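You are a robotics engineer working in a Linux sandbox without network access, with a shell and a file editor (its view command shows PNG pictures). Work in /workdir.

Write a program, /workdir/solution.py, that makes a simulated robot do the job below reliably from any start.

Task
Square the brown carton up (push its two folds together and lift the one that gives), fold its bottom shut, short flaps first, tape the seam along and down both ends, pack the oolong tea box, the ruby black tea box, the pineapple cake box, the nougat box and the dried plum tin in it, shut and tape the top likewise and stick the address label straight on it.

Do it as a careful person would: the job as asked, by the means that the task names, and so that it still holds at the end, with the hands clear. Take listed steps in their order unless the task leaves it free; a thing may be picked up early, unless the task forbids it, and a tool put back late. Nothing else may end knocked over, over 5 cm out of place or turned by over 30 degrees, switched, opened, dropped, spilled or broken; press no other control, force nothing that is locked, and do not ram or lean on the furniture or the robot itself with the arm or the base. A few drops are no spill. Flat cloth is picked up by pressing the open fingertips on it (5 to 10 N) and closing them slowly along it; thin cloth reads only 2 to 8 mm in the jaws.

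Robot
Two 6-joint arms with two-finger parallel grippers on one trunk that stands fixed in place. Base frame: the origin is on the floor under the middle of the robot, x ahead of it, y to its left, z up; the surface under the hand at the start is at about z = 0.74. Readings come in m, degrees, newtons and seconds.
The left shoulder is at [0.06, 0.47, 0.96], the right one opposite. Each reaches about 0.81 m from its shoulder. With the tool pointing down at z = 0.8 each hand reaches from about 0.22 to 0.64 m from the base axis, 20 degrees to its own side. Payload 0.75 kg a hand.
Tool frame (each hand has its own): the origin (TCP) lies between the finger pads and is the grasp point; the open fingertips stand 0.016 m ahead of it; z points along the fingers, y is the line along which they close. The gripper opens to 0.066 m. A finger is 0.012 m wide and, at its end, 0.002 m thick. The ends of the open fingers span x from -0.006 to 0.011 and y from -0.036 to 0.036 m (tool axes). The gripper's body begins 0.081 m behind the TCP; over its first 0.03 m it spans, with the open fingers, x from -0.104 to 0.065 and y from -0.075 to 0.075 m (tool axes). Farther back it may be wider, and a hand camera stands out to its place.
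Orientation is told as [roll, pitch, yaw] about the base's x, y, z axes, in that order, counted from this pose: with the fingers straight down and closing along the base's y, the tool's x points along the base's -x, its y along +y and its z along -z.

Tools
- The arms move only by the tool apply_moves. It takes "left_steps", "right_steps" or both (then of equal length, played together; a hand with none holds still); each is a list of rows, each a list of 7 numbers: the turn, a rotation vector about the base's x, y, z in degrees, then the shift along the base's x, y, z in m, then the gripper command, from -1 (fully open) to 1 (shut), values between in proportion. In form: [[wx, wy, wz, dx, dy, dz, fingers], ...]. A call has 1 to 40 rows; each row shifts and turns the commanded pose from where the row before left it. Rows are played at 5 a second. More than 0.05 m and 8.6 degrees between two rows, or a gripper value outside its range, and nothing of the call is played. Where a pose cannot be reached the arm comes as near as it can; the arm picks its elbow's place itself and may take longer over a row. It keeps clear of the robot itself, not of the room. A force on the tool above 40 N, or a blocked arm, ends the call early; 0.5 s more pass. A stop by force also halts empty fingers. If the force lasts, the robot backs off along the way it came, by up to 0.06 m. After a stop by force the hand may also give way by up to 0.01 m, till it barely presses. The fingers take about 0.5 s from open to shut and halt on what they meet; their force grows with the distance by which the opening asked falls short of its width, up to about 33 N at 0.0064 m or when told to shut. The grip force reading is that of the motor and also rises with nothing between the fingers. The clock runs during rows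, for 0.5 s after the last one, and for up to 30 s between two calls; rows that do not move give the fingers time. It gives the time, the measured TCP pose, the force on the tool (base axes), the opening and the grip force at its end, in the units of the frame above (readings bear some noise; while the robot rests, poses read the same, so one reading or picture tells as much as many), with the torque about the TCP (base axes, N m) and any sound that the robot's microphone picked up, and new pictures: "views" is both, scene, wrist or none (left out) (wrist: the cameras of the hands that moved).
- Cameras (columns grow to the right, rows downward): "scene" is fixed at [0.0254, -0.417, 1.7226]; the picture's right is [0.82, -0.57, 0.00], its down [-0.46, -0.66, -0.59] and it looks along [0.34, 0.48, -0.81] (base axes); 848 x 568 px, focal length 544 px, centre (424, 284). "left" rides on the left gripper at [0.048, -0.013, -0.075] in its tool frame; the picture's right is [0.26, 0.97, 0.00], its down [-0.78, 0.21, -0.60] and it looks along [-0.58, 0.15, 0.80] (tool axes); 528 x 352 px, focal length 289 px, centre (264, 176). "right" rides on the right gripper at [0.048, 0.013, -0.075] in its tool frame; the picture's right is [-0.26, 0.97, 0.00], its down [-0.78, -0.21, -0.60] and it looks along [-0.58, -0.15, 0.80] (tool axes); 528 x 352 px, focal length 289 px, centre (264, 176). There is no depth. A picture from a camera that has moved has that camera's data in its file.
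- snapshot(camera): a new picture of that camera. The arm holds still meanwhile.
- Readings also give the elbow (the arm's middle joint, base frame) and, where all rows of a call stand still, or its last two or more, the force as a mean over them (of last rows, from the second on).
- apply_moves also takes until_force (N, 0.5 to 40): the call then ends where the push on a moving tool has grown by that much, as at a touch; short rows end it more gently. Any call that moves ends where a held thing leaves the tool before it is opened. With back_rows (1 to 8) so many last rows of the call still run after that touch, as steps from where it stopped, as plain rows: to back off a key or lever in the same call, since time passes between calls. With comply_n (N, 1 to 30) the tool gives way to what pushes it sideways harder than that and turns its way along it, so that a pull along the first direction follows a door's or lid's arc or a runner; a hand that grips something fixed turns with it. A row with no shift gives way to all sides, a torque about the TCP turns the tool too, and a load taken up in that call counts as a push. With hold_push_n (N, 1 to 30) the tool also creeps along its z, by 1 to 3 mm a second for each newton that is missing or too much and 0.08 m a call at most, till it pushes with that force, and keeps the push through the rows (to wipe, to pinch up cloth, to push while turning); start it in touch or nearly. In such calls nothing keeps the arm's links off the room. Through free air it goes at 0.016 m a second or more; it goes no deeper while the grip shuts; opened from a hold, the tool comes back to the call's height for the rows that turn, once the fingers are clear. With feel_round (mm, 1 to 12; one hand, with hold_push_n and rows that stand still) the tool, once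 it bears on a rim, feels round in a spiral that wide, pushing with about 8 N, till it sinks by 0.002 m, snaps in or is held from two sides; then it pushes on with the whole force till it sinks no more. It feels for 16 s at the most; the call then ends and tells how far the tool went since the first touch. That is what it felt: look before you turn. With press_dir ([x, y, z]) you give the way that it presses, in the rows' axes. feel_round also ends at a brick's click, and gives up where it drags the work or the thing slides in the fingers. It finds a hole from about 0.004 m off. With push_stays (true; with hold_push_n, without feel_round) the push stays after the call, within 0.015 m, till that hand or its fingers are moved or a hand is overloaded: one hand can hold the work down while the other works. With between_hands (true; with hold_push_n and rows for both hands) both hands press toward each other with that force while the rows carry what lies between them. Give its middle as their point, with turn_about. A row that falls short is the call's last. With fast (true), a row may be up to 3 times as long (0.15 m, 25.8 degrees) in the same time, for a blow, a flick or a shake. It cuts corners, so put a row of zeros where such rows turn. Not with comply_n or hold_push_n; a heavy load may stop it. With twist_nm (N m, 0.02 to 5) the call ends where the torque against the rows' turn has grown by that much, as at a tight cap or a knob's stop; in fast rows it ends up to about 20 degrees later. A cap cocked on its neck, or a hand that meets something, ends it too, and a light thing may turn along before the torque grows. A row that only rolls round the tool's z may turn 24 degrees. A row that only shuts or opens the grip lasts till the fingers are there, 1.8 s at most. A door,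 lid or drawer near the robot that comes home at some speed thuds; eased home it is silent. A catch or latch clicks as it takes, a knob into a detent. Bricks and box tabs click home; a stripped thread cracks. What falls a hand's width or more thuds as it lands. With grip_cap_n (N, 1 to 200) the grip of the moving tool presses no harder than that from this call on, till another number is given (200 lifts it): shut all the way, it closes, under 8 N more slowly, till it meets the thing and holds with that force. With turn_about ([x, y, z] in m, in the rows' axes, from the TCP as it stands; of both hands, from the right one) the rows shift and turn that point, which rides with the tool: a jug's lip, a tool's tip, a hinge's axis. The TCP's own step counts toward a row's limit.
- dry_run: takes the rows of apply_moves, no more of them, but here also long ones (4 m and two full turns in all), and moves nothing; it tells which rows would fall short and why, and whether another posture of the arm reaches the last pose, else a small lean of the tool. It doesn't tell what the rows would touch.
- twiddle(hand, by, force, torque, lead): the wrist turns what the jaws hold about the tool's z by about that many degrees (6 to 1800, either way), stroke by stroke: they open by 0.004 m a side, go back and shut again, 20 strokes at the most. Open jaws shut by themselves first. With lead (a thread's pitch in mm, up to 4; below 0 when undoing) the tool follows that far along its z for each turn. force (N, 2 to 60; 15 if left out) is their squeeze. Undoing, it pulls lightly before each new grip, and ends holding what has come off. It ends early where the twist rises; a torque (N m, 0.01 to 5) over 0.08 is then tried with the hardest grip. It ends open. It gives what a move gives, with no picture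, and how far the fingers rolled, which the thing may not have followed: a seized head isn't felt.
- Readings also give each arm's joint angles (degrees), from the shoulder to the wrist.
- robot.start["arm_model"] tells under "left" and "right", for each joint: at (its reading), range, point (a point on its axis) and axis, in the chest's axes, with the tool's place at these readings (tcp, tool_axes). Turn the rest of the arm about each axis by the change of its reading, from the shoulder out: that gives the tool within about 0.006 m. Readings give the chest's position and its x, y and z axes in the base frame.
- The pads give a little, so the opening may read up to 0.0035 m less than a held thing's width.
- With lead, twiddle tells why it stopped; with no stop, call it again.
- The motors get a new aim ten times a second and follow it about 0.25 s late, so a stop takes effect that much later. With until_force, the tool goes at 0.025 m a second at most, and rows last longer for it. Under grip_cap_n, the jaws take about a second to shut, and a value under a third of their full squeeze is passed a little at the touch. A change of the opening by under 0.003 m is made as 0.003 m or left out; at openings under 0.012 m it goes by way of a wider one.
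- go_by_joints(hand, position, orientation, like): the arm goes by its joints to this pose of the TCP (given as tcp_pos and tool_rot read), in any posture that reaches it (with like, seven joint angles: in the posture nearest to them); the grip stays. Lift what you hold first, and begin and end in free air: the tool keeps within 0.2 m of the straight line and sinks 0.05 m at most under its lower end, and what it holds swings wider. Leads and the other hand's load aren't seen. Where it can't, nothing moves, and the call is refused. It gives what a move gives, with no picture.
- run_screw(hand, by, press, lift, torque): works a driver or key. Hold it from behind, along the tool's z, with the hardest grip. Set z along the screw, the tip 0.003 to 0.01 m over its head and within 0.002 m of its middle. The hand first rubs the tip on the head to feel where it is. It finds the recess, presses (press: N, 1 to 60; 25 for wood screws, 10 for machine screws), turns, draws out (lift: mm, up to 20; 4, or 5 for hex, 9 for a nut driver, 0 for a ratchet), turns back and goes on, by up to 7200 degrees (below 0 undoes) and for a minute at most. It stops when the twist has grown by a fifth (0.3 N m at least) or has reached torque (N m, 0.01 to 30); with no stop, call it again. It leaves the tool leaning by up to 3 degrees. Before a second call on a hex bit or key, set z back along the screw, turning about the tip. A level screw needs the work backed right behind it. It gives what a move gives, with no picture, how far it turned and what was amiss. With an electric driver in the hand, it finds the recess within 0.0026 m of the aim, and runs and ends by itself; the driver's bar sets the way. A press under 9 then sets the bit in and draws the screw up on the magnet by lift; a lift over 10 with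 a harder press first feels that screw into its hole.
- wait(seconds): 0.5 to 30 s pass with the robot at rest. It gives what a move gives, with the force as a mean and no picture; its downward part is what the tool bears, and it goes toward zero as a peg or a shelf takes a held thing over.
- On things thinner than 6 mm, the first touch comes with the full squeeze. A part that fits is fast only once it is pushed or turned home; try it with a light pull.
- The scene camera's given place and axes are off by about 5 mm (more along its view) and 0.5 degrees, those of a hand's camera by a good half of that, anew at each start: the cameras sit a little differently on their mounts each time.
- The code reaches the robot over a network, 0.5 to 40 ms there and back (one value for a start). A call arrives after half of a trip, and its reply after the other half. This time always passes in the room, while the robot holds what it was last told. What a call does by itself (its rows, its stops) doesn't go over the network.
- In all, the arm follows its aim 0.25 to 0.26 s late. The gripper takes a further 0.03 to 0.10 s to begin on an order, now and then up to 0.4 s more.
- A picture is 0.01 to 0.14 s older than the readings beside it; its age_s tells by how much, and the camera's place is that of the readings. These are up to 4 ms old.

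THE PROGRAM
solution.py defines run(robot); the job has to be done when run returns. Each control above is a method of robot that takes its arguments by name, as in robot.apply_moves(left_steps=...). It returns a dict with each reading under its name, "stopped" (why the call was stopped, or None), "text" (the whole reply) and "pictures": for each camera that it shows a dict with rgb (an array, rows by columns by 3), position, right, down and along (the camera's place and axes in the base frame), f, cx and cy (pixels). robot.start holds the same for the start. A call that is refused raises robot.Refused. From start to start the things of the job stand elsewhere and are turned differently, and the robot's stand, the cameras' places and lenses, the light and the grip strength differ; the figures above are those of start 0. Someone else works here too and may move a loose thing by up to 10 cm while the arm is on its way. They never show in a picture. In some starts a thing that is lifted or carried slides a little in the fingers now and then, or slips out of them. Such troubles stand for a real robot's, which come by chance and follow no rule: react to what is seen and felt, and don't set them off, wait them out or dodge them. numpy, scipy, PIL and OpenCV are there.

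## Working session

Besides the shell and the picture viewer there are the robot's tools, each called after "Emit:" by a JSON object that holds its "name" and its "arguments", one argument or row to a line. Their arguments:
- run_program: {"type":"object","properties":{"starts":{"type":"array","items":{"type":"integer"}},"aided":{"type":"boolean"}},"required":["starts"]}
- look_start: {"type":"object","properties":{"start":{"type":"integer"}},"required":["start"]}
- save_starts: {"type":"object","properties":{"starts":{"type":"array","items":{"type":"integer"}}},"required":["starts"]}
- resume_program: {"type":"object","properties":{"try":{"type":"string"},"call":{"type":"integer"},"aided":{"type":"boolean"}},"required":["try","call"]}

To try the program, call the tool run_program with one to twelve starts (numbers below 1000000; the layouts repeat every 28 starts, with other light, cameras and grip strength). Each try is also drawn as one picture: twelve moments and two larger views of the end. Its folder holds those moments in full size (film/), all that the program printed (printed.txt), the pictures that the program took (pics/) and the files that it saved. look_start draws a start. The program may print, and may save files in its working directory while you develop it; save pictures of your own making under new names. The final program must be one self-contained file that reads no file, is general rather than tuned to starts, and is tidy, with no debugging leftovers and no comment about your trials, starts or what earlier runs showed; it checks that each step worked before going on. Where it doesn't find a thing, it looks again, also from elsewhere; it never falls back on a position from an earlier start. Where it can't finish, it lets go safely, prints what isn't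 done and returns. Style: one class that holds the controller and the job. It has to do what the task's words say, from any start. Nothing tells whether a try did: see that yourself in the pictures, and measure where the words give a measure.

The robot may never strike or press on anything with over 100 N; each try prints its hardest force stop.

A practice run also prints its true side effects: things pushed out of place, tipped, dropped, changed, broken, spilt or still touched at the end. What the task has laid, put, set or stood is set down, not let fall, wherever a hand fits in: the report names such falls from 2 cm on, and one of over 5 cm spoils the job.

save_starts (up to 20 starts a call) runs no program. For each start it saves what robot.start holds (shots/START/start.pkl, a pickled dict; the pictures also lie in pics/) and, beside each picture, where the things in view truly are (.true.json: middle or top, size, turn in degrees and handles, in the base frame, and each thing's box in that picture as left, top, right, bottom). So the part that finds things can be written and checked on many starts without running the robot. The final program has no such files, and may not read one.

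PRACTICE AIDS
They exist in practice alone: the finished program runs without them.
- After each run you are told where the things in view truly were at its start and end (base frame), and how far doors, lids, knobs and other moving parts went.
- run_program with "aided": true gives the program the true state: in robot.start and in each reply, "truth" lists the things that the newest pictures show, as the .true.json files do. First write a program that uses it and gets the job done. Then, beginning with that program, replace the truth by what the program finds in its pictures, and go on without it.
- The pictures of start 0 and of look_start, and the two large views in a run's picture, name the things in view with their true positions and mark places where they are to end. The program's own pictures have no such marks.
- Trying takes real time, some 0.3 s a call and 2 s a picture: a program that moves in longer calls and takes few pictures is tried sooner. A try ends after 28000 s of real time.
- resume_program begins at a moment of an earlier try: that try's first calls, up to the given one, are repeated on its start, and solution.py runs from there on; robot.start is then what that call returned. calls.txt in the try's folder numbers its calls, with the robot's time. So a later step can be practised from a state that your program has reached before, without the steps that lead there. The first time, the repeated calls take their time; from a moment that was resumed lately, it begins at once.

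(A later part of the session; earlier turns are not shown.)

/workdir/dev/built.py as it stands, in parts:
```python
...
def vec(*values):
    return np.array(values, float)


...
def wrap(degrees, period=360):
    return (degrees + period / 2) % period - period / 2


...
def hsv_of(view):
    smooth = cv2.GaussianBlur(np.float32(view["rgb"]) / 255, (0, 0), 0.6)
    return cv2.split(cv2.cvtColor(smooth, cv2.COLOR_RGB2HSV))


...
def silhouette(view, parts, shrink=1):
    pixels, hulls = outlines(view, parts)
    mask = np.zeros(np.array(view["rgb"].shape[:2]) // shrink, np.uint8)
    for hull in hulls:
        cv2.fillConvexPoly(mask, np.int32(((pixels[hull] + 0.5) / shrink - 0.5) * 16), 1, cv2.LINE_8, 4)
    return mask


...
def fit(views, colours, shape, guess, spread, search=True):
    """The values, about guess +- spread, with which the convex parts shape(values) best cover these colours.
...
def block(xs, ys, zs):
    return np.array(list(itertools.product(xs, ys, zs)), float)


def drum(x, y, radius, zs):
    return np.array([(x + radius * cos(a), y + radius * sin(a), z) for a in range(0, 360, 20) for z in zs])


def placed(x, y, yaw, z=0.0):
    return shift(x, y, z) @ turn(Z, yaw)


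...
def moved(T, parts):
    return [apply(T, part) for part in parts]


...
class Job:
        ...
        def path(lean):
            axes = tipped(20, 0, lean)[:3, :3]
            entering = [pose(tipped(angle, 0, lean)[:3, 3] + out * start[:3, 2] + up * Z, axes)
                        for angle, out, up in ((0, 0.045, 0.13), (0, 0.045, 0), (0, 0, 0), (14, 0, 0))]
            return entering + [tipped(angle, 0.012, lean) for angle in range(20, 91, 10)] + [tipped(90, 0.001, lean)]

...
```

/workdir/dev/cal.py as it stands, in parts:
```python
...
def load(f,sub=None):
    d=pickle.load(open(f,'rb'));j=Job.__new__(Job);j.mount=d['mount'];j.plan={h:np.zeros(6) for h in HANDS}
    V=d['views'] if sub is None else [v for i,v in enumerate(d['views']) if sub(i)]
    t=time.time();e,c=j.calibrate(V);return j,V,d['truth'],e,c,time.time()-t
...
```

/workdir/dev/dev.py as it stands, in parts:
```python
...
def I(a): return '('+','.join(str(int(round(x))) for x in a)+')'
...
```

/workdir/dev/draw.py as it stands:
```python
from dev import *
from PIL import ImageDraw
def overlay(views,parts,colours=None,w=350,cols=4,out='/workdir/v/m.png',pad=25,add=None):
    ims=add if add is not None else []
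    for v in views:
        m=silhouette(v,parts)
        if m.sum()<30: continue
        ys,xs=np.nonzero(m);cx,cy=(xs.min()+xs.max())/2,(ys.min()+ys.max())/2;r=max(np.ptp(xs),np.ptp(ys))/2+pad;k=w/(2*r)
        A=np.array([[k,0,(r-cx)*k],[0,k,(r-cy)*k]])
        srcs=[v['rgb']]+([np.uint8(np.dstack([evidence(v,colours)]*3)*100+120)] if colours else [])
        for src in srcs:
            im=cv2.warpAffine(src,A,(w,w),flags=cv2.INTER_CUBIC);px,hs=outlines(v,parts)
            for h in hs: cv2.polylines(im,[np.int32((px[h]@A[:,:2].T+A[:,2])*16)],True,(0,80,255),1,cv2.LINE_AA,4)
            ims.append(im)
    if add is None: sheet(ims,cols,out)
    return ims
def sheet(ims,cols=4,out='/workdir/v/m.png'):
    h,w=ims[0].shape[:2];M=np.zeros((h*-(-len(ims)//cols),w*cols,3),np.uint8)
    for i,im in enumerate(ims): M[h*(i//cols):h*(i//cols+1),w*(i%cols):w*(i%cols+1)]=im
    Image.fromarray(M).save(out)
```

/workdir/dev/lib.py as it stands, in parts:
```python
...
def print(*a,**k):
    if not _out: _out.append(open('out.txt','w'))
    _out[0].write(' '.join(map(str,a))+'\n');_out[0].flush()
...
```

Emit:
{"name": "run_program", "arguments": {
  "starts": [1,2,3,5,9,16],
  "aided": true
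}}

```text
start 1: the program ran to its end; ended at 145 s after 89 calls; force stops 0; side effects: none; picture: runs/085_start1/film.png
truly, at the start (base frame, m): brown carton middle [0.423, 0.102, 0.742], turned -90.0 degrees; oolong tea box middle [0.517, 0.412, 0.766], turned -102.0 degrees; brown carton inside top [0.378, 0.103, 0.818], turned -90.0 degrees; ruby black tea box middle [0.498, 0.32, 0.766], turned -102.0 degrees; pineapple cake box middle [0.406, 0.434, 0.764], turned -102.0 degrees; nougat box middle [0.387, 0.342, 0.764], turned -102.0 degrees; dried plum tin middle [0.302, 0.408, 0.766], turned -102.0 degrees; address label middle [0.444, -0.442, 0.815], turned -74.0 degrees; white parts board middle [0.411, 0.385, 0.743], turned -102.0 degrees; brown carton back bottom flap middle [0.333, -0.047, 0.751], turned to 0.0 degrees (shut 90.0, open 0.0); brown carton right bottom flap middle [0.337, -0.082, 0.744], turned to -0.0 degrees (shut 90.0, open 0.0); brown carton left bottom flap middle [0.338, 0.138, 0.748], turned to 0.0 degrees (shut 90.0, open 0.0); brown carton back wall middle [0.422, -0.047, 0.751], turned to 178.0 degrees (shut 90.0, open 0.0); brown carton front bottom flap middle [0.334, 0.103, 0.742], turned to 0.0 degrees (shut 90.0, open 0.0); brown carton left wall middle [0.423, 0.138, 0.748], turned to 2.0 degrees (shut 90.0, open 0.0); brown carton right wall middle [0.422, -0.083, 0.744], turned to 2.0 degrees (shut 90.0, open 0.0)
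truly, at the end (base frame, m): brown carton middle [0.423, 0.102, 0.742], turned -90.0 degrees; oolong tea box middle [0.517, 0.412, 0.766], turned -102.0 degrees; brown carton inside top [0.378, 0.103, 0.818], turned -90.0 degrees; ruby black tea box middle [0.498, 0.32, 0.766], turned -102.0 degrees; pineapple cake box middle [0.406, 0.434, 0.764], turned -102.0 degrees; nougat box middle [0.387, 0.342, 0.764], turned -102.0 degrees; dried plum tin middle [0.302, 0.408, 0.766], turned -102.0 degrees; address label middle [0.444, -0.442, 0.815], turned -74.0 degrees; white parts board middle [0.411, 0.385, 0.743], turned -102.0 degrees; brown carton left bottom flap middle [0.338, 0.138, 0.748], turned to 0.0 degrees (shut 90.0, open 0.0); brown carton left wall middle [0.423, 0.138, 0.748], turned to 2.0 degrees (shut 90.0, open 0.0); brown carton front bottom flap middle [0.334, 0.103, 0.742], turned to 0.0 degrees (shut 90.0, open 0.0); label feeder middle [0.469, -0.435, 0.777], turned -74.0 degrees; brown carton left top flap middle [0.508, 0.137, 0.748], turned to 0.0 degrees (shut 90.0, open 0.0); brown carton front top flap middle [0.511, 0.102, 0.742], turned to 0.0 degrees (shut 90.0, open 0.0); red tape gun middle [0.42, -0.26, 0.769], turned 10.0 degrees
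truly, parts that move: brown carton back bottom flap turns from 90 (shut) to 0 (open) degrees: 0 at the start, 0 to 0 on the way, 0 at the end; brown carton right bottom flap turns from 90 (shut) to 0 (open) degrees: -0 at the start, -0 to -0 on the way, -0 at the end; brown carton left bottom flap turns from 90 (shut) to 0 (open) degrees: 0 at the start, 0 to 0 on the way, 0 at the end; brown carton back wall turns from 90 (shut) to 0 (open) degrees: 178 at the start, 178 to 178 on the way, 178 at the end; brown carton front bottom flap turns from 90 (shut) to 0 (open) degrees: 0 at the start, 0 to 0 on the way, 0 at the end; brown carton left wall turns from 90 (shut) to 0 (open) degrees: 2 at the start, 2 to 2 on the way, 2 at the end; brown carton right wall turns from 90 (shut) to 0 (open) degrees: 2 at the start, 2 to 2 on the way, 2 at the end; brown carton right top flap turns from 90 (shut) to 0 (open) degrees: -0 at the start, -0 to -0 on the way, -0 at the end

start 2: the program ran to its end; ended at 142 s after 89 calls; force stops 0; side effects: none; picture: runs/085_start2/film.png
truly, at the start (base frame, m): brown carton middle [0.47, 0.155, 0.742], turned -90.0 degrees; oolong tea box middle [0.55, 0.479, 0.766], turned -91.0 degrees; brown carton inside top [0.425, 0.155, 0.818], turned -90.0 degrees; ruby black tea box middle [0.548, 0.385, 0.766], turned -91.0 degrees; pineapple cake box middle [0.437, 0.481, 0.764], turned -91.0 degrees; nougat box middle [0.435, 0.387, 0.764], turned -91.0 degrees; dried plum tin middle [0.339, 0.435, 0.766], turned -91.0 degrees; address label middle [0.437, -0.394, 0.815], turned -74.0 degrees; brown carton back bottom flap middle [0.381, 0.005, 0.751], turned to 0.0 degrees (shut 90.0, open 0.0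); brown carton front bottom flap middle [0.381, 0.155, 0.742], turned to 0.0 degrees (shut 90.0, open 0.0); brown carton left bottom flap middle [0.385, 0.19, 0.748], turned to 0.0 degrees (shut 90.0, open 0.0); brown carton back wall middle [0.47, 0.005, 0.751], turned to 178.0 degrees (shut 90.0, open 0.0); brown carton right wall middle [0.47, -0.03, 0.744], turned to 2.0 degrees (shut 90.0, open 0.0); brown carton left wall middle [0.47, 0.19, 0.748], turned to 2.0 degrees (shut 90.0, open 0.0); brown carton back top flap middle [0.559, 0.005, 0.751], turned to 0.0 degrees (shut 90.0, open 0.0); white parts board middle [0.451, 0.433, 0.743], turned -91.0 degrees
truly, at the end (base frame, m): brown carton middle [0.47, 0.155, 0.742], turned -90.0 degrees; oolong tea box middle [0.55, 0.479, 0.766], turned -91.0 degrees; brown carton inside top [0.425, 0.155, 0.818], turned -90.0 degrees; ruby black tea box middle [0.548, 0.385, 0.766], turned -91.0 degrees; pineapple cake box middle [0.437, 0.481, 0.764], turned -91.0 degrees; nougat box middle [0.435, 0.387, 0.764], turned -91.0 degrees; dried plum tin middle [0.339, 0.435, 0.766], turned -91.0 degrees; address label middle [0.437, -0.394, 0.815], turned -74.0 degrees; white parts board middle [0.451, 0.433, 0.743], turned -91.0 degrees; brown carton left bottom flap middle [0.385, 0.19, 0.748], turned to 0.0 degrees (shut 90.0, open 0.0); brown carton left wall middle [0.47, 0.19, 0.748], turned to 2.0 degrees (shut 90.0, open 0.0); brown carton front bottom flap middle [0.381, 0.155, 0.742], turned to 0.0 degrees (shut 90.0, open 0.0); brown carton left top flap middle [0.555, 0.19, 0.748], turned to 0.0 degrees (shut 90.0, open 0.0); label feeder middle [0.462, -0.387, 0.777], turned -74.0 degrees; brown carton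 front top flap middle [0.559, 0.155, 0.742], turned to 0.0 degrees (shut 90.0, open 0.0); red tape gun middle [0.466, -0.219, 0.769], turned 4.0 degrees
truly, parts that move: brown carton back bottom flap turns from 90 (shut) to 0 (open) degrees: 0 at the start, 0 to 0 on the way, 0 at the end; brown carton front bottom flap turns from 90 (shut) to 0 (open) degrees: 0 at the start, 0 to 0 on the way, 0 at the end; brown carton left bottom flap turns from 90 (shut) to 0 (open) degrees: 0 at the start, 0 to 0 on the way, 0 at the end; brown carton back wall turns from 90 (shut) to 0 (open) degrees: 178 at the start, 178 to 178 on the way, 178 at the end; brown carton right wall turns from 90 (shut) to 0 (open) degrees: 2 at the start, 2 to 2 on the way, 2 at the end; brown carton left wall turns from 90 (shut) to 0 (open) degrees: 2 at the start, 2 to 2 on the way, 2 at the end; brown carton back top flap turns from 90 (shut) to 0 (open) degrees: 0 at the start, 0 to 0 on the way, 0 at the end; brown carton left top flap turns from 90 (shut) to 0 (open) degrees: 0 at the start, 0 to 0 on the way, 0 at the end

start 3: the program ran to its end; ended at 147 s after 89 calls; force stops 0; side effects: none; picture: runs/085_start3/film.png
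truly, at the start (base frame, m): brown carton middle [0.473, 0.102, 0.742], turned -89.0 degrees; oolong tea box middle [0.566, 0.381, 0.766], turned -96.0 degrees; brown carton inside top [0.428, 0.101, 0.818], turned -89.0 degrees; ruby black tea box middle [0.555, 0.288, 0.766], turned -96.0 degrees; pineapple cake box middle [0.454, 0.394, 0.764], turned -96.0 degrees; nougat box middle [0.443, 0.301, 0.764], turned -96.0 degrees; dried plum tin middle [0.352, 0.358, 0.766], turned -96.0 degrees; address label middle [0.415, -0.431, 0.815], turned -102.0 degrees; brown carton back bottom flap middle [0.386, -0.05, 0.751], turned to 0.0 degrees (shut 90.0, open 0.0); brown carton front bottom flap middle [0.384, 0.1, 0.742], turned to 0.0 degrees (shut 90.0, open 0.0); brown carton left bottom flap middle [0.387, 0.135, 0.748], turned to 0.0 degrees (shut 90.0, open 0.0); brown carton back wall middle [0.475, -0.048, 0.751], turned to 178.0 degrees (shut 90.0, open 0.0); brown carton left wall middle [0.472, 0.137, 0.748], turned to 2.0 degrees (shut 90.0, open 0.0); white parts board middle [0.463, 0.346, 0.743], turned -96.0 degrees; brown carton back top flap middle [0.564, -0.047, 0.751], turned to 0.0 degrees (shut 90.0, open 0.0); brown carton front top flap middle [0.562, 0.103, 0.742], turned to 0.0 degrees (shut 90.0, open 0.0)
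truly, at the end (base frame, m): brown carton middle [0.473, 0.102, 0.742], turned -89.0 degrees; oolong tea box middle [0.566, 0.381, 0.766], turned -96.0 degrees; ruby black tea box middle [0.555, 0.288, 0.766], turned -96.0 degrees; pineapple cake box middle [0.454, 0.394, 0.764], turned -96.0 degrees; nougat box middle [0.443, 0.301, 0.764], turned -96.0 degrees; dried plum tin middle [0.352, 0.358, 0.766], turned -96.0 degrees; address label middle [0.415, -0.431, 0.815], turned -102.0 degrees; white parts board middle [0.463, 0.346, 0.743], turned -96.0 degrees; brown carton left bottom flap middle [0.387, 0.135, 0.748], turned to 0.0 degrees (shut 90.0, open 0.0); brown carton left wall middle [0.472, 0.137, 0.748], turned to 2.0 degrees (shut 90.0, open 0.0); brown carton front bottom flap middle [0.384, 0.1, 0.742], turned to 0.0 degrees (shut 90.0, open 0.0); brown carton left top flap middle [0.557, 0.138, 0.748], turned to 0.0 degrees (shut 90.0, open 0.0); label feeder middle [0.44, -0.437, 0.777], turned -102.0 degrees; brown carton front top flap middle [0.562, 0.103, 0.742], turned to 0.0 degrees (shut 90.0, open 0.0); red tape gun middle [0.453, -0.263, 0.769], turned 3.0 degrees; brown carton back bottom flap middle [0.386, -0.05, 0.751], turned to 0.0 degrees (shut 90.0, open 0.0)
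truly, parts that move: brown carton back bottom flap turns from 90 (shut) to 0 (open) degrees: 0 at the start, 0 to 0 on the way, 0 at the end; brown carton front bottom flap turns from 90 (shut) to 0 (open) degrees: 0 at the start, 0 to 0 on the way, 0 at the end; brown carton left bottom flap turns from 90 (shut) to 0 (open) degrees: 0 at the start, 0 to 0 on the way, 0 at the end; brown carton back wall turns from 90 (shut) to 0 (open) degrees: 178 at the start, 178 to 178 on the way, 178 at the end; brown carton left wall turns from 90 (shut) to 0 (open) degrees: 2 at the start, 2 to 2 on the way, 2 at the end; brown carton back top flap turns from 90 (shut) to 0 (open) degrees: 0 at the start, 0 to 0 on the way, 0 at the end; brown carton front top flap turns from 90 (shut) to 0 (open) degrees: 0 at the start, 0 to 0 on the way, 0 at the end; brown carton right bottom flap turns from 90 (shut) to 0 (open) degrees: -0 at the start, -0 to -0 on the way, -0 at the end

start 5: the program ran to its end; ended at 146 s after 89 calls; force stops 0; side effects: none; picture: runs/085_start5/film.png
truly, at the start (base frame, m): brown carton middle [0.47, 0.105, 0.742], turned -90.0 degrees; oolong tea box middle [0.563, 0.392, 0.766], turned -86.0 degrees; brown carton inside top [0.425, 0.105, 0.818], turned -90.0 degrees; ruby black tea box middle [0.569, 0.298, 0.766], turned -86.0 degrees; pineapple cake box middle [0.45, 0.384, 0.764], turned -86.0 degrees; nougat box middle [0.457, 0.29, 0.764], turned -86.0 degrees; dried plum tin middle [0.357, 0.331, 0.766], turned -86.0 degrees; address label middle [0.463, -0.428, 0.815], turned -103.0 degrees; brown carton back bottom flap middle [0.381, -0.045, 0.751], turned to 0.0 degrees (shut 90.0, open 0.0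); white parts board middle [0.468, 0.338, 0.743], turned -86.0 degrees; brown carton right bottom flap middle [0.385, -0.08, 0.744], turned to -0.0 degrees (shut 90.0, open 0.0); brown carton front bottom flap middle [0.381, 0.105, 0.742], turned to 0.0 degrees (shut 90.0, open 0.0); brown carton back wall middle [0.47, -0.045, 0.751], turned to 178.0 degrees (shut 90.0, open 0.0); brown carton left bottom flap middle [0.385, 0.14, 0.748], turned to 0.0 degrees (shut 90.0, open 0.0); brown carton right wall middle [0.47, -0.08, 0.744], turned to 2.0 degrees (shut 90.0, open 0.0); brown carton left wall middle [0.47, 0.14, 0.748], turned to 2.0 degrees (shut 90.0, open 0.0)
truly, at the end (base frame, m): brown carton middle [0.47, 0.105, 0.742], turned -90.0 degrees; oolong tea box middle [0.563, 0.392, 0.766], turned -86.0 degrees; brown carton inside top [0.425, 0.105, 0.818], turned -90.0 degrees; ruby black tea box middle [0.564, 0.328, 0.766], turned -86.0 degrees; pineapple cake box middle [0.45, 0.384, 0.764], turned -86.0 degrees; nougat box middle [0.457, 0.29, 0.764], turned -86.0 degrees; dried plum tin middle [0.357, 0.331, 0.766], turned -86.0 degrees; address label middle [0.463, -0.428, 0.815], turned -103.0 degrees; white parts board middle [0.468, 0.338, 0.743], turned -86.0 degrees; brown carton left bottom flap middle [0.385, 0.14, 0.748], turned to 0.0 degrees (shut 90.0, open 0.0); brown carton left wall middle [0.47, 0.14, 0.748], turned to 2.0 degrees (shut 90.0, open 0.0); brown carton front bottom flap middle [0.381, 0.105, 0.742], turned to 0.0 degrees (shut 90.0, open 0.0); brown carton left top flap middle [0.555, 0.14, 0.748], turned to 0.0 degrees (shut 90.0, open 0.0); label feeder middle [0.489, -0.434, 0.777], turned -103.0 degrees; brown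 carton back bottom flap middle [0.381, -0.045, 0.751], turned to 0.0 degrees (shut 90.0, open 0.0); brown carton back wall middle [0.47, -0.045, 0.751], turned to 178.0 degrees (shut 90.0, open 0.0)
truly, parts that move: brown carton back bottom flap turns from 90 (shut) to 0 (open) degrees: 0 at the start, 0 to 0 on the way, 0 at the end; brown carton right bottom flap turns from 90 (shut) to 0 (open) degrees: -0 at the start, -0 to -0 on the way, -0 at the end; brown carton front bottom flap turns from 90 (shut) to 0 (open) degrees: 0 at the start, 0 to 0 on the way, 0 at the end; brown carton back wall turns from 90 (shut) to 0 (open) degrees: 178 at the start, 178 to 178 on the way, 178 at the end; brown carton left bottom flap turns from 90 (shut) to 0 (open) degrees: 0 at the start, 0 to 0 on the way, 0 at the end; brown carton right wall turns from 90 (shut) to 0 (open) degrees: 2 at the start, 2 to 2 on the way, 2 at the end; brown carton left wall turns from 90 (shut) to 0 (open) degrees: 2 at the start, 2 to 2 on the way, 2 at the end; brown carton left top flap turns from 90 (shut) to 0 (open) degrees: 0 at the start, 0 to 0 on the way, 0 at the end

start 9: the program ran to its end; ended at 146 s after 89 calls; force stops 0; side effects: none; picture: runs/085_start9/film.png
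truly, at the start (base frame, m): brown carton middle [0.52, 0.155, 0.742], turned -90.0 degrees; oolong tea box middle [0.586, 0.482, 0.766], turned -75.0 degrees; brown carton inside top [0.475, 0.155, 0.818], turned -90.0 degrees; ruby black tea box middle [0.61, 0.392, 0.766], turned -75.0 degrees; pineapple cake box middle [0.477, 0.454, 0.764], turned -75.0 degrees; nougat box middle [0.501, 0.363, 0.764], turned -75.0 degrees; dried plum tin middle [0.395, 0.384, 0.766], turned -75.0 degrees; address label middle [0.525, -0.394, 0.815], turned -80.0 degrees; brown carton back bottom flap middle [0.431, 0.005, 0.751], turned to 0.0 degrees (shut 90.0, open 0.0); brown carton right bottom flap middle [0.435, -0.03, 0.744], turned to -0.0 degrees (shut 90.0, open 0.0); brown carton back wall middle [0.52, 0.005, 0.751], turned to 178.0 degrees (shut 90.0, open 0.0); brown carton right wall middle [0.52, -0.03, 0.744], turned to 2.0 degrees (shut 90.0, open 0.0); brown carton front bottom flap middle [0.431, 0.155, 0.742], turned to 0.0 degrees (shut 90.0, open 0.0); brown carton left bottom flap middle [0.435, 0.19, 0.748], turned to 0.0 degrees (shut 90.0, open 0.0); brown carton back top flap middle [0.609, 0.005, 0.751], turned to 0.0 degrees (shut 90.0, open 0.0); brown carton left wall middle [0.52, 0.19, 0.748], turned to 2.0 degrees (shut 90.0, open 0.0)
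truly, at the end (base frame, m): brown carton middle [0.52, 0.155, 0.742], turned -90.0 degrees; oolong tea box middle [0.586, 0.482, 0.766], turned -75.0 degrees; brown carton inside top [0.475, 0.155, 0.818], turned -90.0 degrees; ruby black tea box middle [0.61, 0.392, 0.766], turned -75.0 degrees; pineapple cake box middle [0.477, 0.454, 0.764], turned -75.0 degrees; nougat box middle [0.501, 0.363, 0.764], turned -75.0 degrees; dried plum tin middle [0.395, 0.384, 0.766], turned -75.0 degrees; address label middle [0.525, -0.394, 0.815], turned -80.0 degrees; white parts board middle [0.503, 0.412, 0.743], turned -75.0 degrees; brown carton left bottom flap middle [0.435, 0.19, 0.748], turned to 0.0 degrees (shut 90.0, open 0.0); brown carton left wall middle [0.52, 0.19, 0.748], turned to 2.0 degrees (shut 90.0, open 0.0); brown carton front bottom flap middle [0.431, 0.155, 0.742], turned to 0.0 degrees (shut 90.0, open 0.0); brown carton left top flap middle [0.605, 0.19, 0.748], turned to 0.0 degrees (shut 90.0, open 0.0); brown carton front top flap middle [0.609, 0.155, 0.742], turned to 0.0 degrees (shut 90.0, open 0.0); brown carton back bottom flap middle [0.431, 0.005, 0.751], turned to 0.0 degrees (shut 90.0, open 0.0); label feeder middle [0.55, -0.39, 0.777], turned -80.0 degrees
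truly, parts that move: brown carton back bottom flap turns from 90 (shut) to 0 (open) degrees: 0 at the start, 0 to 0 on the way, 0 at the end; brown carton right bottom flap turns from 90 (shut) to 0 (open) degrees: -0 at the start, -0 to -0 on the way, -0 at the end; brown carton back wall turns from 90 (shut) to 0 (open) degrees: 178 at the start, 178 to 178 on the way, 178 at the end; brown carton right wall turns from 90 (shut) to 0 (open) degrees: 2 at the start, 2 to 2 on the way, 2 at the end; brown carton front bottom flap turns from 90 (shut) to 0 (open) degrees: 0 at the start, 0 to 0 on the way, 0 at the end; brown carton left bottom flap turns from 90 (shut) to 0 (open) degrees: 0 at the start, 0 to 0 on the way, 0 at the end; brown carton back top flap turns from 90 (shut) to 0 (open) degrees: 0 at the start, 0 to 0 on the way, 0 at the end; brown carton left wall turns from 90 (shut) to 0 (open) degrees: 2 at the start, 2 to 2 on the way, 2 at the end

start 16: the program ran to its end; ended at 147 s after 89 calls; force stops 0; side effects: none; picture: runs/085_start16/film.png
truly, at the start (base frame, m): brown carton middle [0.42, 0.205, 0.742], turned -90.0 degrees; oolong tea box middle [0.534, 0.521, 0.766], turned -93.0 degrees; brown carton inside top [0.375, 0.205, 0.818], turned -90.0 degrees; ruby black tea box middle [0.53, 0.427, 0.766], turned -93.0 degrees; pineapple cake box middle [0.421, 0.527, 0.764], turned -93.0 degrees; nougat box middle [0.417, 0.433, 0.764], turned -93.0 degrees; dried plum tin middle [0.322, 0.484, 0.766], turned -93.0 degrees; address label middle [0.361, -0.33, 0.815], turned -103.0 degrees; brown carton back bottom flap middle [0.331, 0.055, 0.751], turned to 0.0 degrees (shut 90.0, open 0.0);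 brown carton back wall middle [0.42, 0.055, 0.751], turned to 178.0 degrees (shut 90.0, open 0.0); brown carton right wall middle [0.42, 0.02, 0.744], turned to 2.0 degrees (shut 90.0, open 0.0); brown carton front bottom flap middle [0.331, 0.205, 0.742], turned to 0.0 degrees (shut 90.0, open 0.0); red tape gun middle [0.423, -0.159, 0.769], turned 2.0 degrees; brown carton back top flap middle [0.509, 0.055, 0.751], turned to 0.0 degrees (shut 90.0, open 0.0); brown carton left bottom flap middle [0.335, 0.24, 0.748], turned to 0.0 degrees (shut 90.0, open 0.0); brown carton left wall middle [0.42, 0.24, 0.748], turned to 2.0 degrees (shut 90.0, open 0.0)
truly, at the end (base frame, m): brown carton middle [0.42, 0.205, 0.742], turned -90.0 degrees; oolong tea box middle [0.534, 0.521, 0.766], turned -93.0 degrees; brown carton inside top [0.375, 0.205, 0.818], turned -90.0 degrees; ruby black tea box middle [0.53, 0.427, 0.766], turned -93.0 degrees; pineapple cake box middle [0.421, 0.527, 0.764], turned -93.0 degrees; nougat box middle [0.417, 0.433, 0.764], turned -93.0 degrees; dried plum tin middle [0.322, 0.484, 0.766], turned -93.0 degrees; address label middle [0.361, -0.33, 0.815], turned -103.0 degrees; white parts board middle [0.434, 0.479, 0.743], turned -93.0 degrees; brown carton left bottom flap middle [0.335, 0.24, 0.748], turned to 0.0 degrees (shut 90.0, open 0.0); brown carton left wall middle [0.42, 0.24, 0.748], turned to 2.0 degrees (shut 90.0, open 0.0); brown carton front bottom flap middle [0.331, 0.205, 0.742], turned to 0.0 degrees (shut 90.0, open 0.0); brown carton left top flap middle [0.505, 0.24, 0.748], turned to 0.0 degrees (shut 90.0, open 0.0); label feeder middle [0.387, -0.336, 0.777], turned -103.0 degrees; brown carton front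 top flap middle [0.509, 0.205, 0.742], turned to 0.0 degrees (shut 90.0, open 0.0); brown carton back bottom flap middle [0.331, 0.055, 0.751], turned to 0.0 degrees (shut 90.0, open 0.0)
truly, parts that move: brown carton back bottom flap turns from 90 (shut) to 0 (open) degrees: 0 at the start, 0 to 0 on the way, 0 at the end; brown carton back wall turns from 90 (shut) to 0 (open) degrees: 178 at the start, 178 to 178 on the way, 178 at the end; brown carton right wall turns from 90 (shut) to 0 (open) degrees: 2 at the start, 2 to 2 on the way, 2 at the end; brown carton front bottom flap turns from 90 (shut) to 0 (open) degrees: 0 at the start, 0 to 0 on the way, 0 at the end; brown carton back top flap turns from 90 (shut) to 0 (open) degrees: 0 at the start, 0 to 0 on the way, 0 at the end; brown carton left bottom flap turns from 90 (shut) to 0 (open) degrees: 0 at the start, 0 to 0 on the way, 0 at the end; brown carton left wall turns from 90 (shut) to 0 (open) degrees: 2 at the start, 2 to 2 on the way, 2 at the end; brown carton left top flap turns from 90 (shut) to 0 (open) degrees: 0 at the start, 0 to 0 on the way, 0 at the end
```

```bash
cd /workdir; for d in $(ls -d runs/* | tail -6); do echo $d; cut -c1-150 $d/out.txt; done
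```

```text
runs/085_start1
   fit1 card n21 (425,103,0) q0.83 sd(0,0,0)
   fit2 table n21 (213) q0.17 sd(0)
   fit3 red n21 (344,-292,10) q0.70 sd(0,0,0)
runs/085_start16
   fit1 card n21 (421,206,0) q0.70 sd(0,0,0)
       lw=2 
   fit2 table n21 (213) q0.16 sd(0)
   fit3 red n21 (342,-178,2) q0.42 sd(0,0,0)
runs/085_start2
   fit1 card n21 (473,156,0) q0.78 sd(0,0,0)
       lw=2 
   fit2 table n21 (265) q0.18 sd(0)
   fit3 red n21 (388,-242,5) q0.70 sd(0,0,0)
runs/085_start3
   fit1 card n21 (468,107,2) q0.74 sd(0,0,0)
       carton(473,102,742,-89,0) 
   fit2 table n21 (255) q0.15 sd(0)
   fit3 red n21 (371,-281,4) q0.61 sd(0,0,0)
runs/085_start5
   fit1 card n21 (473,103,0) q0.68 sd(0,0,0)
   fit2 table n21 (262) q0.15 sd(0)
   fit3 red n21 (395,-286,2) q0.59 sd(0,0,0)
runs/085_start9
   fit1 card n21 (514,157,0) q0.81 sd(0,0,0)
   fit2 table n21 (307) q0.20 sd(0)
   fit3 red n21 (453,-236,5) q0.68 sd(0,0,0)
```

```bash
cd /workdir; python3 - <<'P'
import sys;sys.path.insert(0,'dev')
from draw import *
NAMES=['oolong tea box','ruby black tea box','pineapple cake box','nougat box','dried plum tin']
ims=[]
for s in (1,3,9):
    D=pickle.load(open(f'runs/085_start{s}/goods.pkl','rb'))
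    for k in (('all',0),('all',1),(NAMES[0],0),(NAMES[3],2)):
        ims.append(cv2.resize(D[k]['rgb'],(420,280),interpolation=cv2.INTER_AREA))
sheet(ims,4)
P
```

```text
(no output)
```

View /workdir/v/m.png

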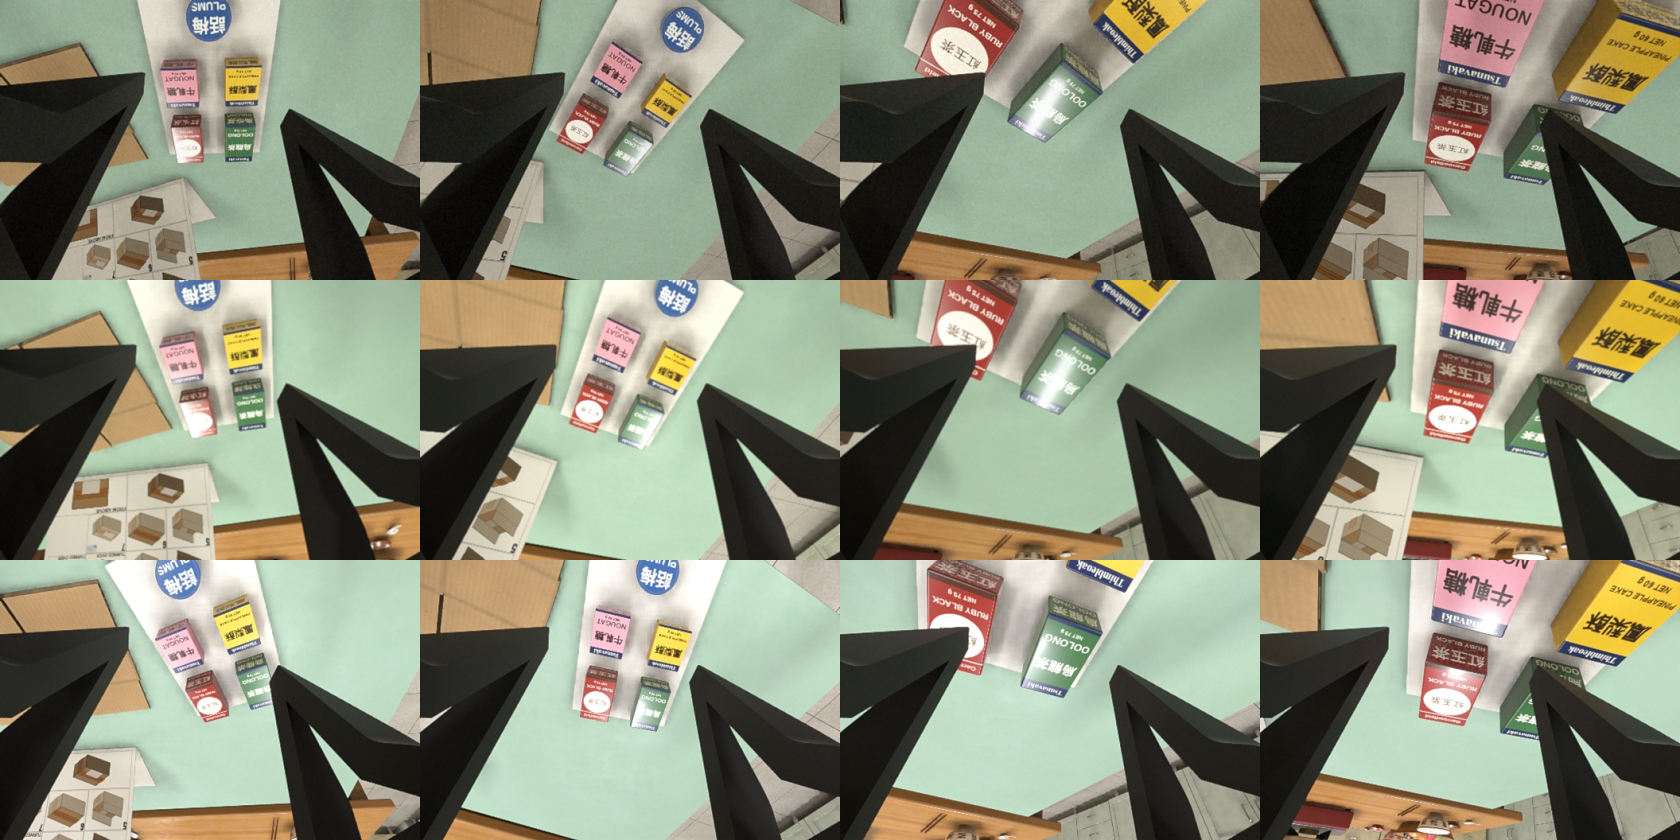

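```bash
cd /workdir; cat > dev/gtest.py <<'P'
import sys;sys.path.insert(0,'/workdir/dev')
from draw import *
import built
G={'oolong tea box':(['green','blue'],.09,.038),'ruby black tea box':(['red'],.09,.038),'pineapple cake box':(['yellow','blue'],.068,.034),'nougat box':(['pink','blue'],.068,.034),'dried plum tin':(['blue'],.055,.038)}
def shape(n,p):
    c,l,h=G[n];return moved(placed(*p,.747),[drum(0,0,l/2,(0,h)) if 'tin' in n else block((-l/2,l/2),(-.026,.026),(0,h))])
DS={s:pickle.load(open(f'/workdir/runs/085_start{s}/goods.pkl','rb')) for s in (1,2,3,5,9,16)}
def test(sel,spread,off,ims=None,starts=DS):
    for s in starts:
        D=DS[s];o=f'{s:2d} '
        for n in G:
            t=D['truth'][n];tr=vec(*t['centre'][:2],wrap(t['yaw']+90,180));views=[D[k] for k in sel(n)]
            p,q,sd=built.fit(views,G[n][0],lambda p:shape(n,p),tr+off,spread);e=p-tr
            o+=f'{I(e*(1000,1000,1)):14s} q{q:.2f} sd{sd[:2].max()*1000:.1f} | '
            if ims is not None: overlay(views,shape(n,p),None,add=ims,w=200,pad=12)
        print(o)
if __name__=='__main__':
    print('coarse');test(lambda n:['scene',('all',0)],(.12,.15,25),vec(.05,-.06,10))
    print('two close');test(lambda n:[(n,0),(n,1)],(.015,.015,10),vec(.005,-.006,3))
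    print('one close+scene');test(lambda n:[(n,0),'scene'],(.015,.015,10),vec(.005,-.006,3))
P
time python3 dev/gtest.py
```

```text
coarse
 1 (-11,1,2)      q0.23 sd1.8 | (7,-3,0)       q0.29 sd2.2 | (4,0,1)        q0.63 sd0.9 | (15,-4,1)      q0.35 sd1.1 | (2,0,1)        q0.74 sd0.7 | 
 2 (-17,2,3)      q0.25 sd5.5 | (-5,4,-4)      q0.33 sd2.4 | (3,0,0)        q0.64 sd0.9 | (16,-3,0)      q0.38 sd0.9 | (2,2,8)        q0.70 sd0.7 | 
 3 (-26,7,0)      q0.31 sd1.7 | (12,0,0)       q0.19 sd2.4 | (-8,6,1)       q0.64 sd0.7 | (-106,62,2)    q0.29 sd1.5 | (-9,6,10)      q0.61 sd0.7 | 
 5 (-11,-2,-1)    q0.28 sd2.0 | (10,-2,-11)    q0.23 sd3.3 | (2,-2,1)       q0.43 sd1.9 | (5,-2,-2)      q0.40 sd1.0 | (3,-2,11)      q0.76 sd0.6 | 
 9 (70,29,5)      q0.05 sd13.4 | (2,-4,1)       q0.25 sd1.6 | (-5,2,1)       q0.40 sd0.8 | (4,-1,-2)      q0.33 sd1.4 | (-7,2,3)       q0.61 sd0.6 | 
16 (66,-23,15)    q0.08 sd4.2 | (1,2,-1)       q0.49 sd1.5 | (-11,3,6)      q0.24 sd1.5 | (14,0,0)       q0.43 sd0.9 | (0,1,6)        q0.63 sd0.7 | 
two close
 1 (8,-3,0)       q0.22 sd0.5 | (14,-2,6)      q0.13 sd0.7 | (4,0,1)        q0.42 sd0.6 | (10,-1,9)      q0.16 sd0.7 | (2,0,4)        q0.53 sd0.4 | 
 2 (9,-1,1)       q0.34 sd0.5 | (14,4,1)       q0.18 sd0.6 | (4,1,1)        q0.41 sd0.5 | (9,3,1)        q0.18 sd0.8 | (1,2,4)        q0.41 sd0.5 | 
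 3 (-5,5,0)       q0.21 sd0.6 | (3,7,7)        q0.13 sd0.7 | (-9,5,1)       q0.24 sd0.4 | (7,0,1)        q0.18 sd0.6 | (-9,6,4)       q0.30 sd0.5 | 
 5 (2,-1,0)       q0.18 sd0.5 | (21,1,0)       q0.28 sd0.5 | (6,-1,2)       q0.38 sd0.5 | (5,-1,1)       q0.46 sd0.5 | (2,-2,1)       q0.58 sd0.4 | 
 9 (-2,-1,1)      q0.22 sd0.6 | (8,9,1)        q0.24 sd0.5 | (-5,2,0)       q0.37 sd0.4 | (-5,3,2)       q0.26 sd0.6 | (-7,2,0)       q0.39 sd0.4 | 
16 (8,0,-3)       q0.29 sd0.6 | (12,0,-2)      q0.28 sd0.5 | (12,0,1)       q0.28 sd0.6 | (11,1,0)       q0.25 sd0.6 | (0,1,0)        q0.40 sd0.5 | 
one close+scene
 1 (6,-4,-2)      q0.10 sd2.4 | (2,7,1)        q0.41 sd0.8 | (4,0,1)        q0.37 sd0.6 | (19,3,1)       q0.34 sd0.6 | (8,2,4)        q0.32 sd0.9 | 
 2 (-6,-2,0)      q0.30 sd5.6 | (18,8,0)       q0.31 sd0.7 | (3,10,0)       q0.26 sd0.7 | (19,6,0)       q0.33 sd0.5 | (5,0,3)        q0.35 sd1.3 | 
 3 (4,4,3)        q0.12 sd1.7 | (15,11,1)      q0.26 sd0.7 | (-9,4,1)       q0.44 sd0.7 | (8,7,1)        q0.31 sd0.5 | (-7,6,4)       q0.31 sd0.8 | 
 5 (9,-1,3)       q0.08 sd4.2 | (21,1,0)       q0.32 sd0.5 | (6,0,1)        q0.47 sd0.5 | (5,-1,0)       q0.58 sd0.5 | (4,-1,2)       q0.70 sd0.6 | 
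 9 (10,6,0)       q0.18 sd1.0 | (8,8,0)        q0.27 sd0.9 | (-5,1,0)       q0.38 sd0.5 | (-5,3,1)       q0.43 sd0.5 | (-5,2,2)       q0.39 sd0.7 | 
16 (16,2,0)       q0.26 sd0.8 | (15,9,5)       q0.29 sd1.0 | (18,16,0)      q0.30 sd0.6 | (16,10,1)      q0.33 sd0.6 | (1,2,3)        q0.29 sd1.4 | 
real	0m15.840s
user	0m15.731s
sys	0m0.363s
```

```bash
cd /workdir; cat > /tmp/c.py <<'P'
import sys;sys.path.insert(0,'/workdir/dev')
from gtest import *
OFF={1:(3,0),2:(2,1),3:(-8,6),5:(3,-1),9:(-6,2),16:(0,1)}
import matplotlib;matplotlib.use('Agg');import matplotlib.pyplot as plt
fig,ax=plt.subplots(2,7,figsize=(17,7))
H={n:[] for n in [*G,'table','card']}
for s,D in DS.items():
    for k in ['scene',('all',0),('all',1),('all',2)]:
        v=D[k];h=np.dstack(hsv_of(v));o=vec(*OFF[s])/1000
        for n in G:
            t=D['truth'][n];m=cv2.erode(silhouette(v,shape(n,(*(t['centre'][:2]+o),t['yaw']+90))),np.ones((3,3)))>0;H[n].append(h[m][::2])
        c=D['truth']['white parts board']['centre']
        m=silhouette(v,[block((c[0]-.15,c[0]+.2),(c[1]+.13,c[1]+.2),(.74,))])>0;H['table'].append(h[m][::20])
        m=silhouette(v,moved(D['box'],[block((-.1,.1),(-.1,.1),(.75,))]))>0;H['card'].append(h[m][::20])
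for i,(n,l) in enumerate(H.items()):
    a=np.concatenate(l);hh=(a[:,0]+60)%360-60
    ax[0,i].hist2d(hh,a[:,1],bins=(60,40),range=((-60,300),(0,1)),norm=matplotlib.colors.LogNorm(vmin=2));ax[0,i].set_title(n)
    ax[1,i].hist2d(a[:,2],a[:,1],bins=40,range=((0,1),(0,1)),norm=matplotlib.colors.LogNorm(vmin=2))
plt.tight_layout();plt.savefig('/workdir/v/m.png',dpi=90)
P
python3 /tmp/c.py 2>&1 | tail -2
```

```text
    ^^^^^^^^^^^^^^^^^
ModuleNotFoundError: No module named 'matplotlib'
```

```bash
cd /workdir; python3 - <<'P'
s=open('/tmp/c.py').read()
s=s.replace("import matplotlib;matplotlib.use('Agg');import matplotlib.pyplot as plt\nfig,ax=plt.subplots(2,7,figsize=(17,7))\n","")
s=s[:s.index("for i,(n,l)")]+'''
top=[];bot=[]
for n,l in H.items():
    a=np.concatenate(l);hh=(a[:,0]+60)%360
    for L,x,r in((top,hh,360),(bot,a[:,2],1)):
        h=np.histogram2d(a[:,1],x,bins=(40,60),range=((0,1),(0,r)))[0][::-1];h=np.log1p(h/len(a)*5000);im=cv2.applyColorMap(np.uint8(np.clip(h/5,0,1)*255),cv2.COLORMAP_INFERNO)[...,::-1]
        im=cv2.resize(im,(240,240),interpolation=cv2.INTER_NEAREST).copy()
        im[::48]=90;im[:,::(40 if r>1 else 48)]=90;cv2.putText(im,n[:9],(120,14),0,.5,(255,255,255));L.append(im)
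sheet(top+bot,7)
'''
exec(s)
P
```

```text
(no output)
```

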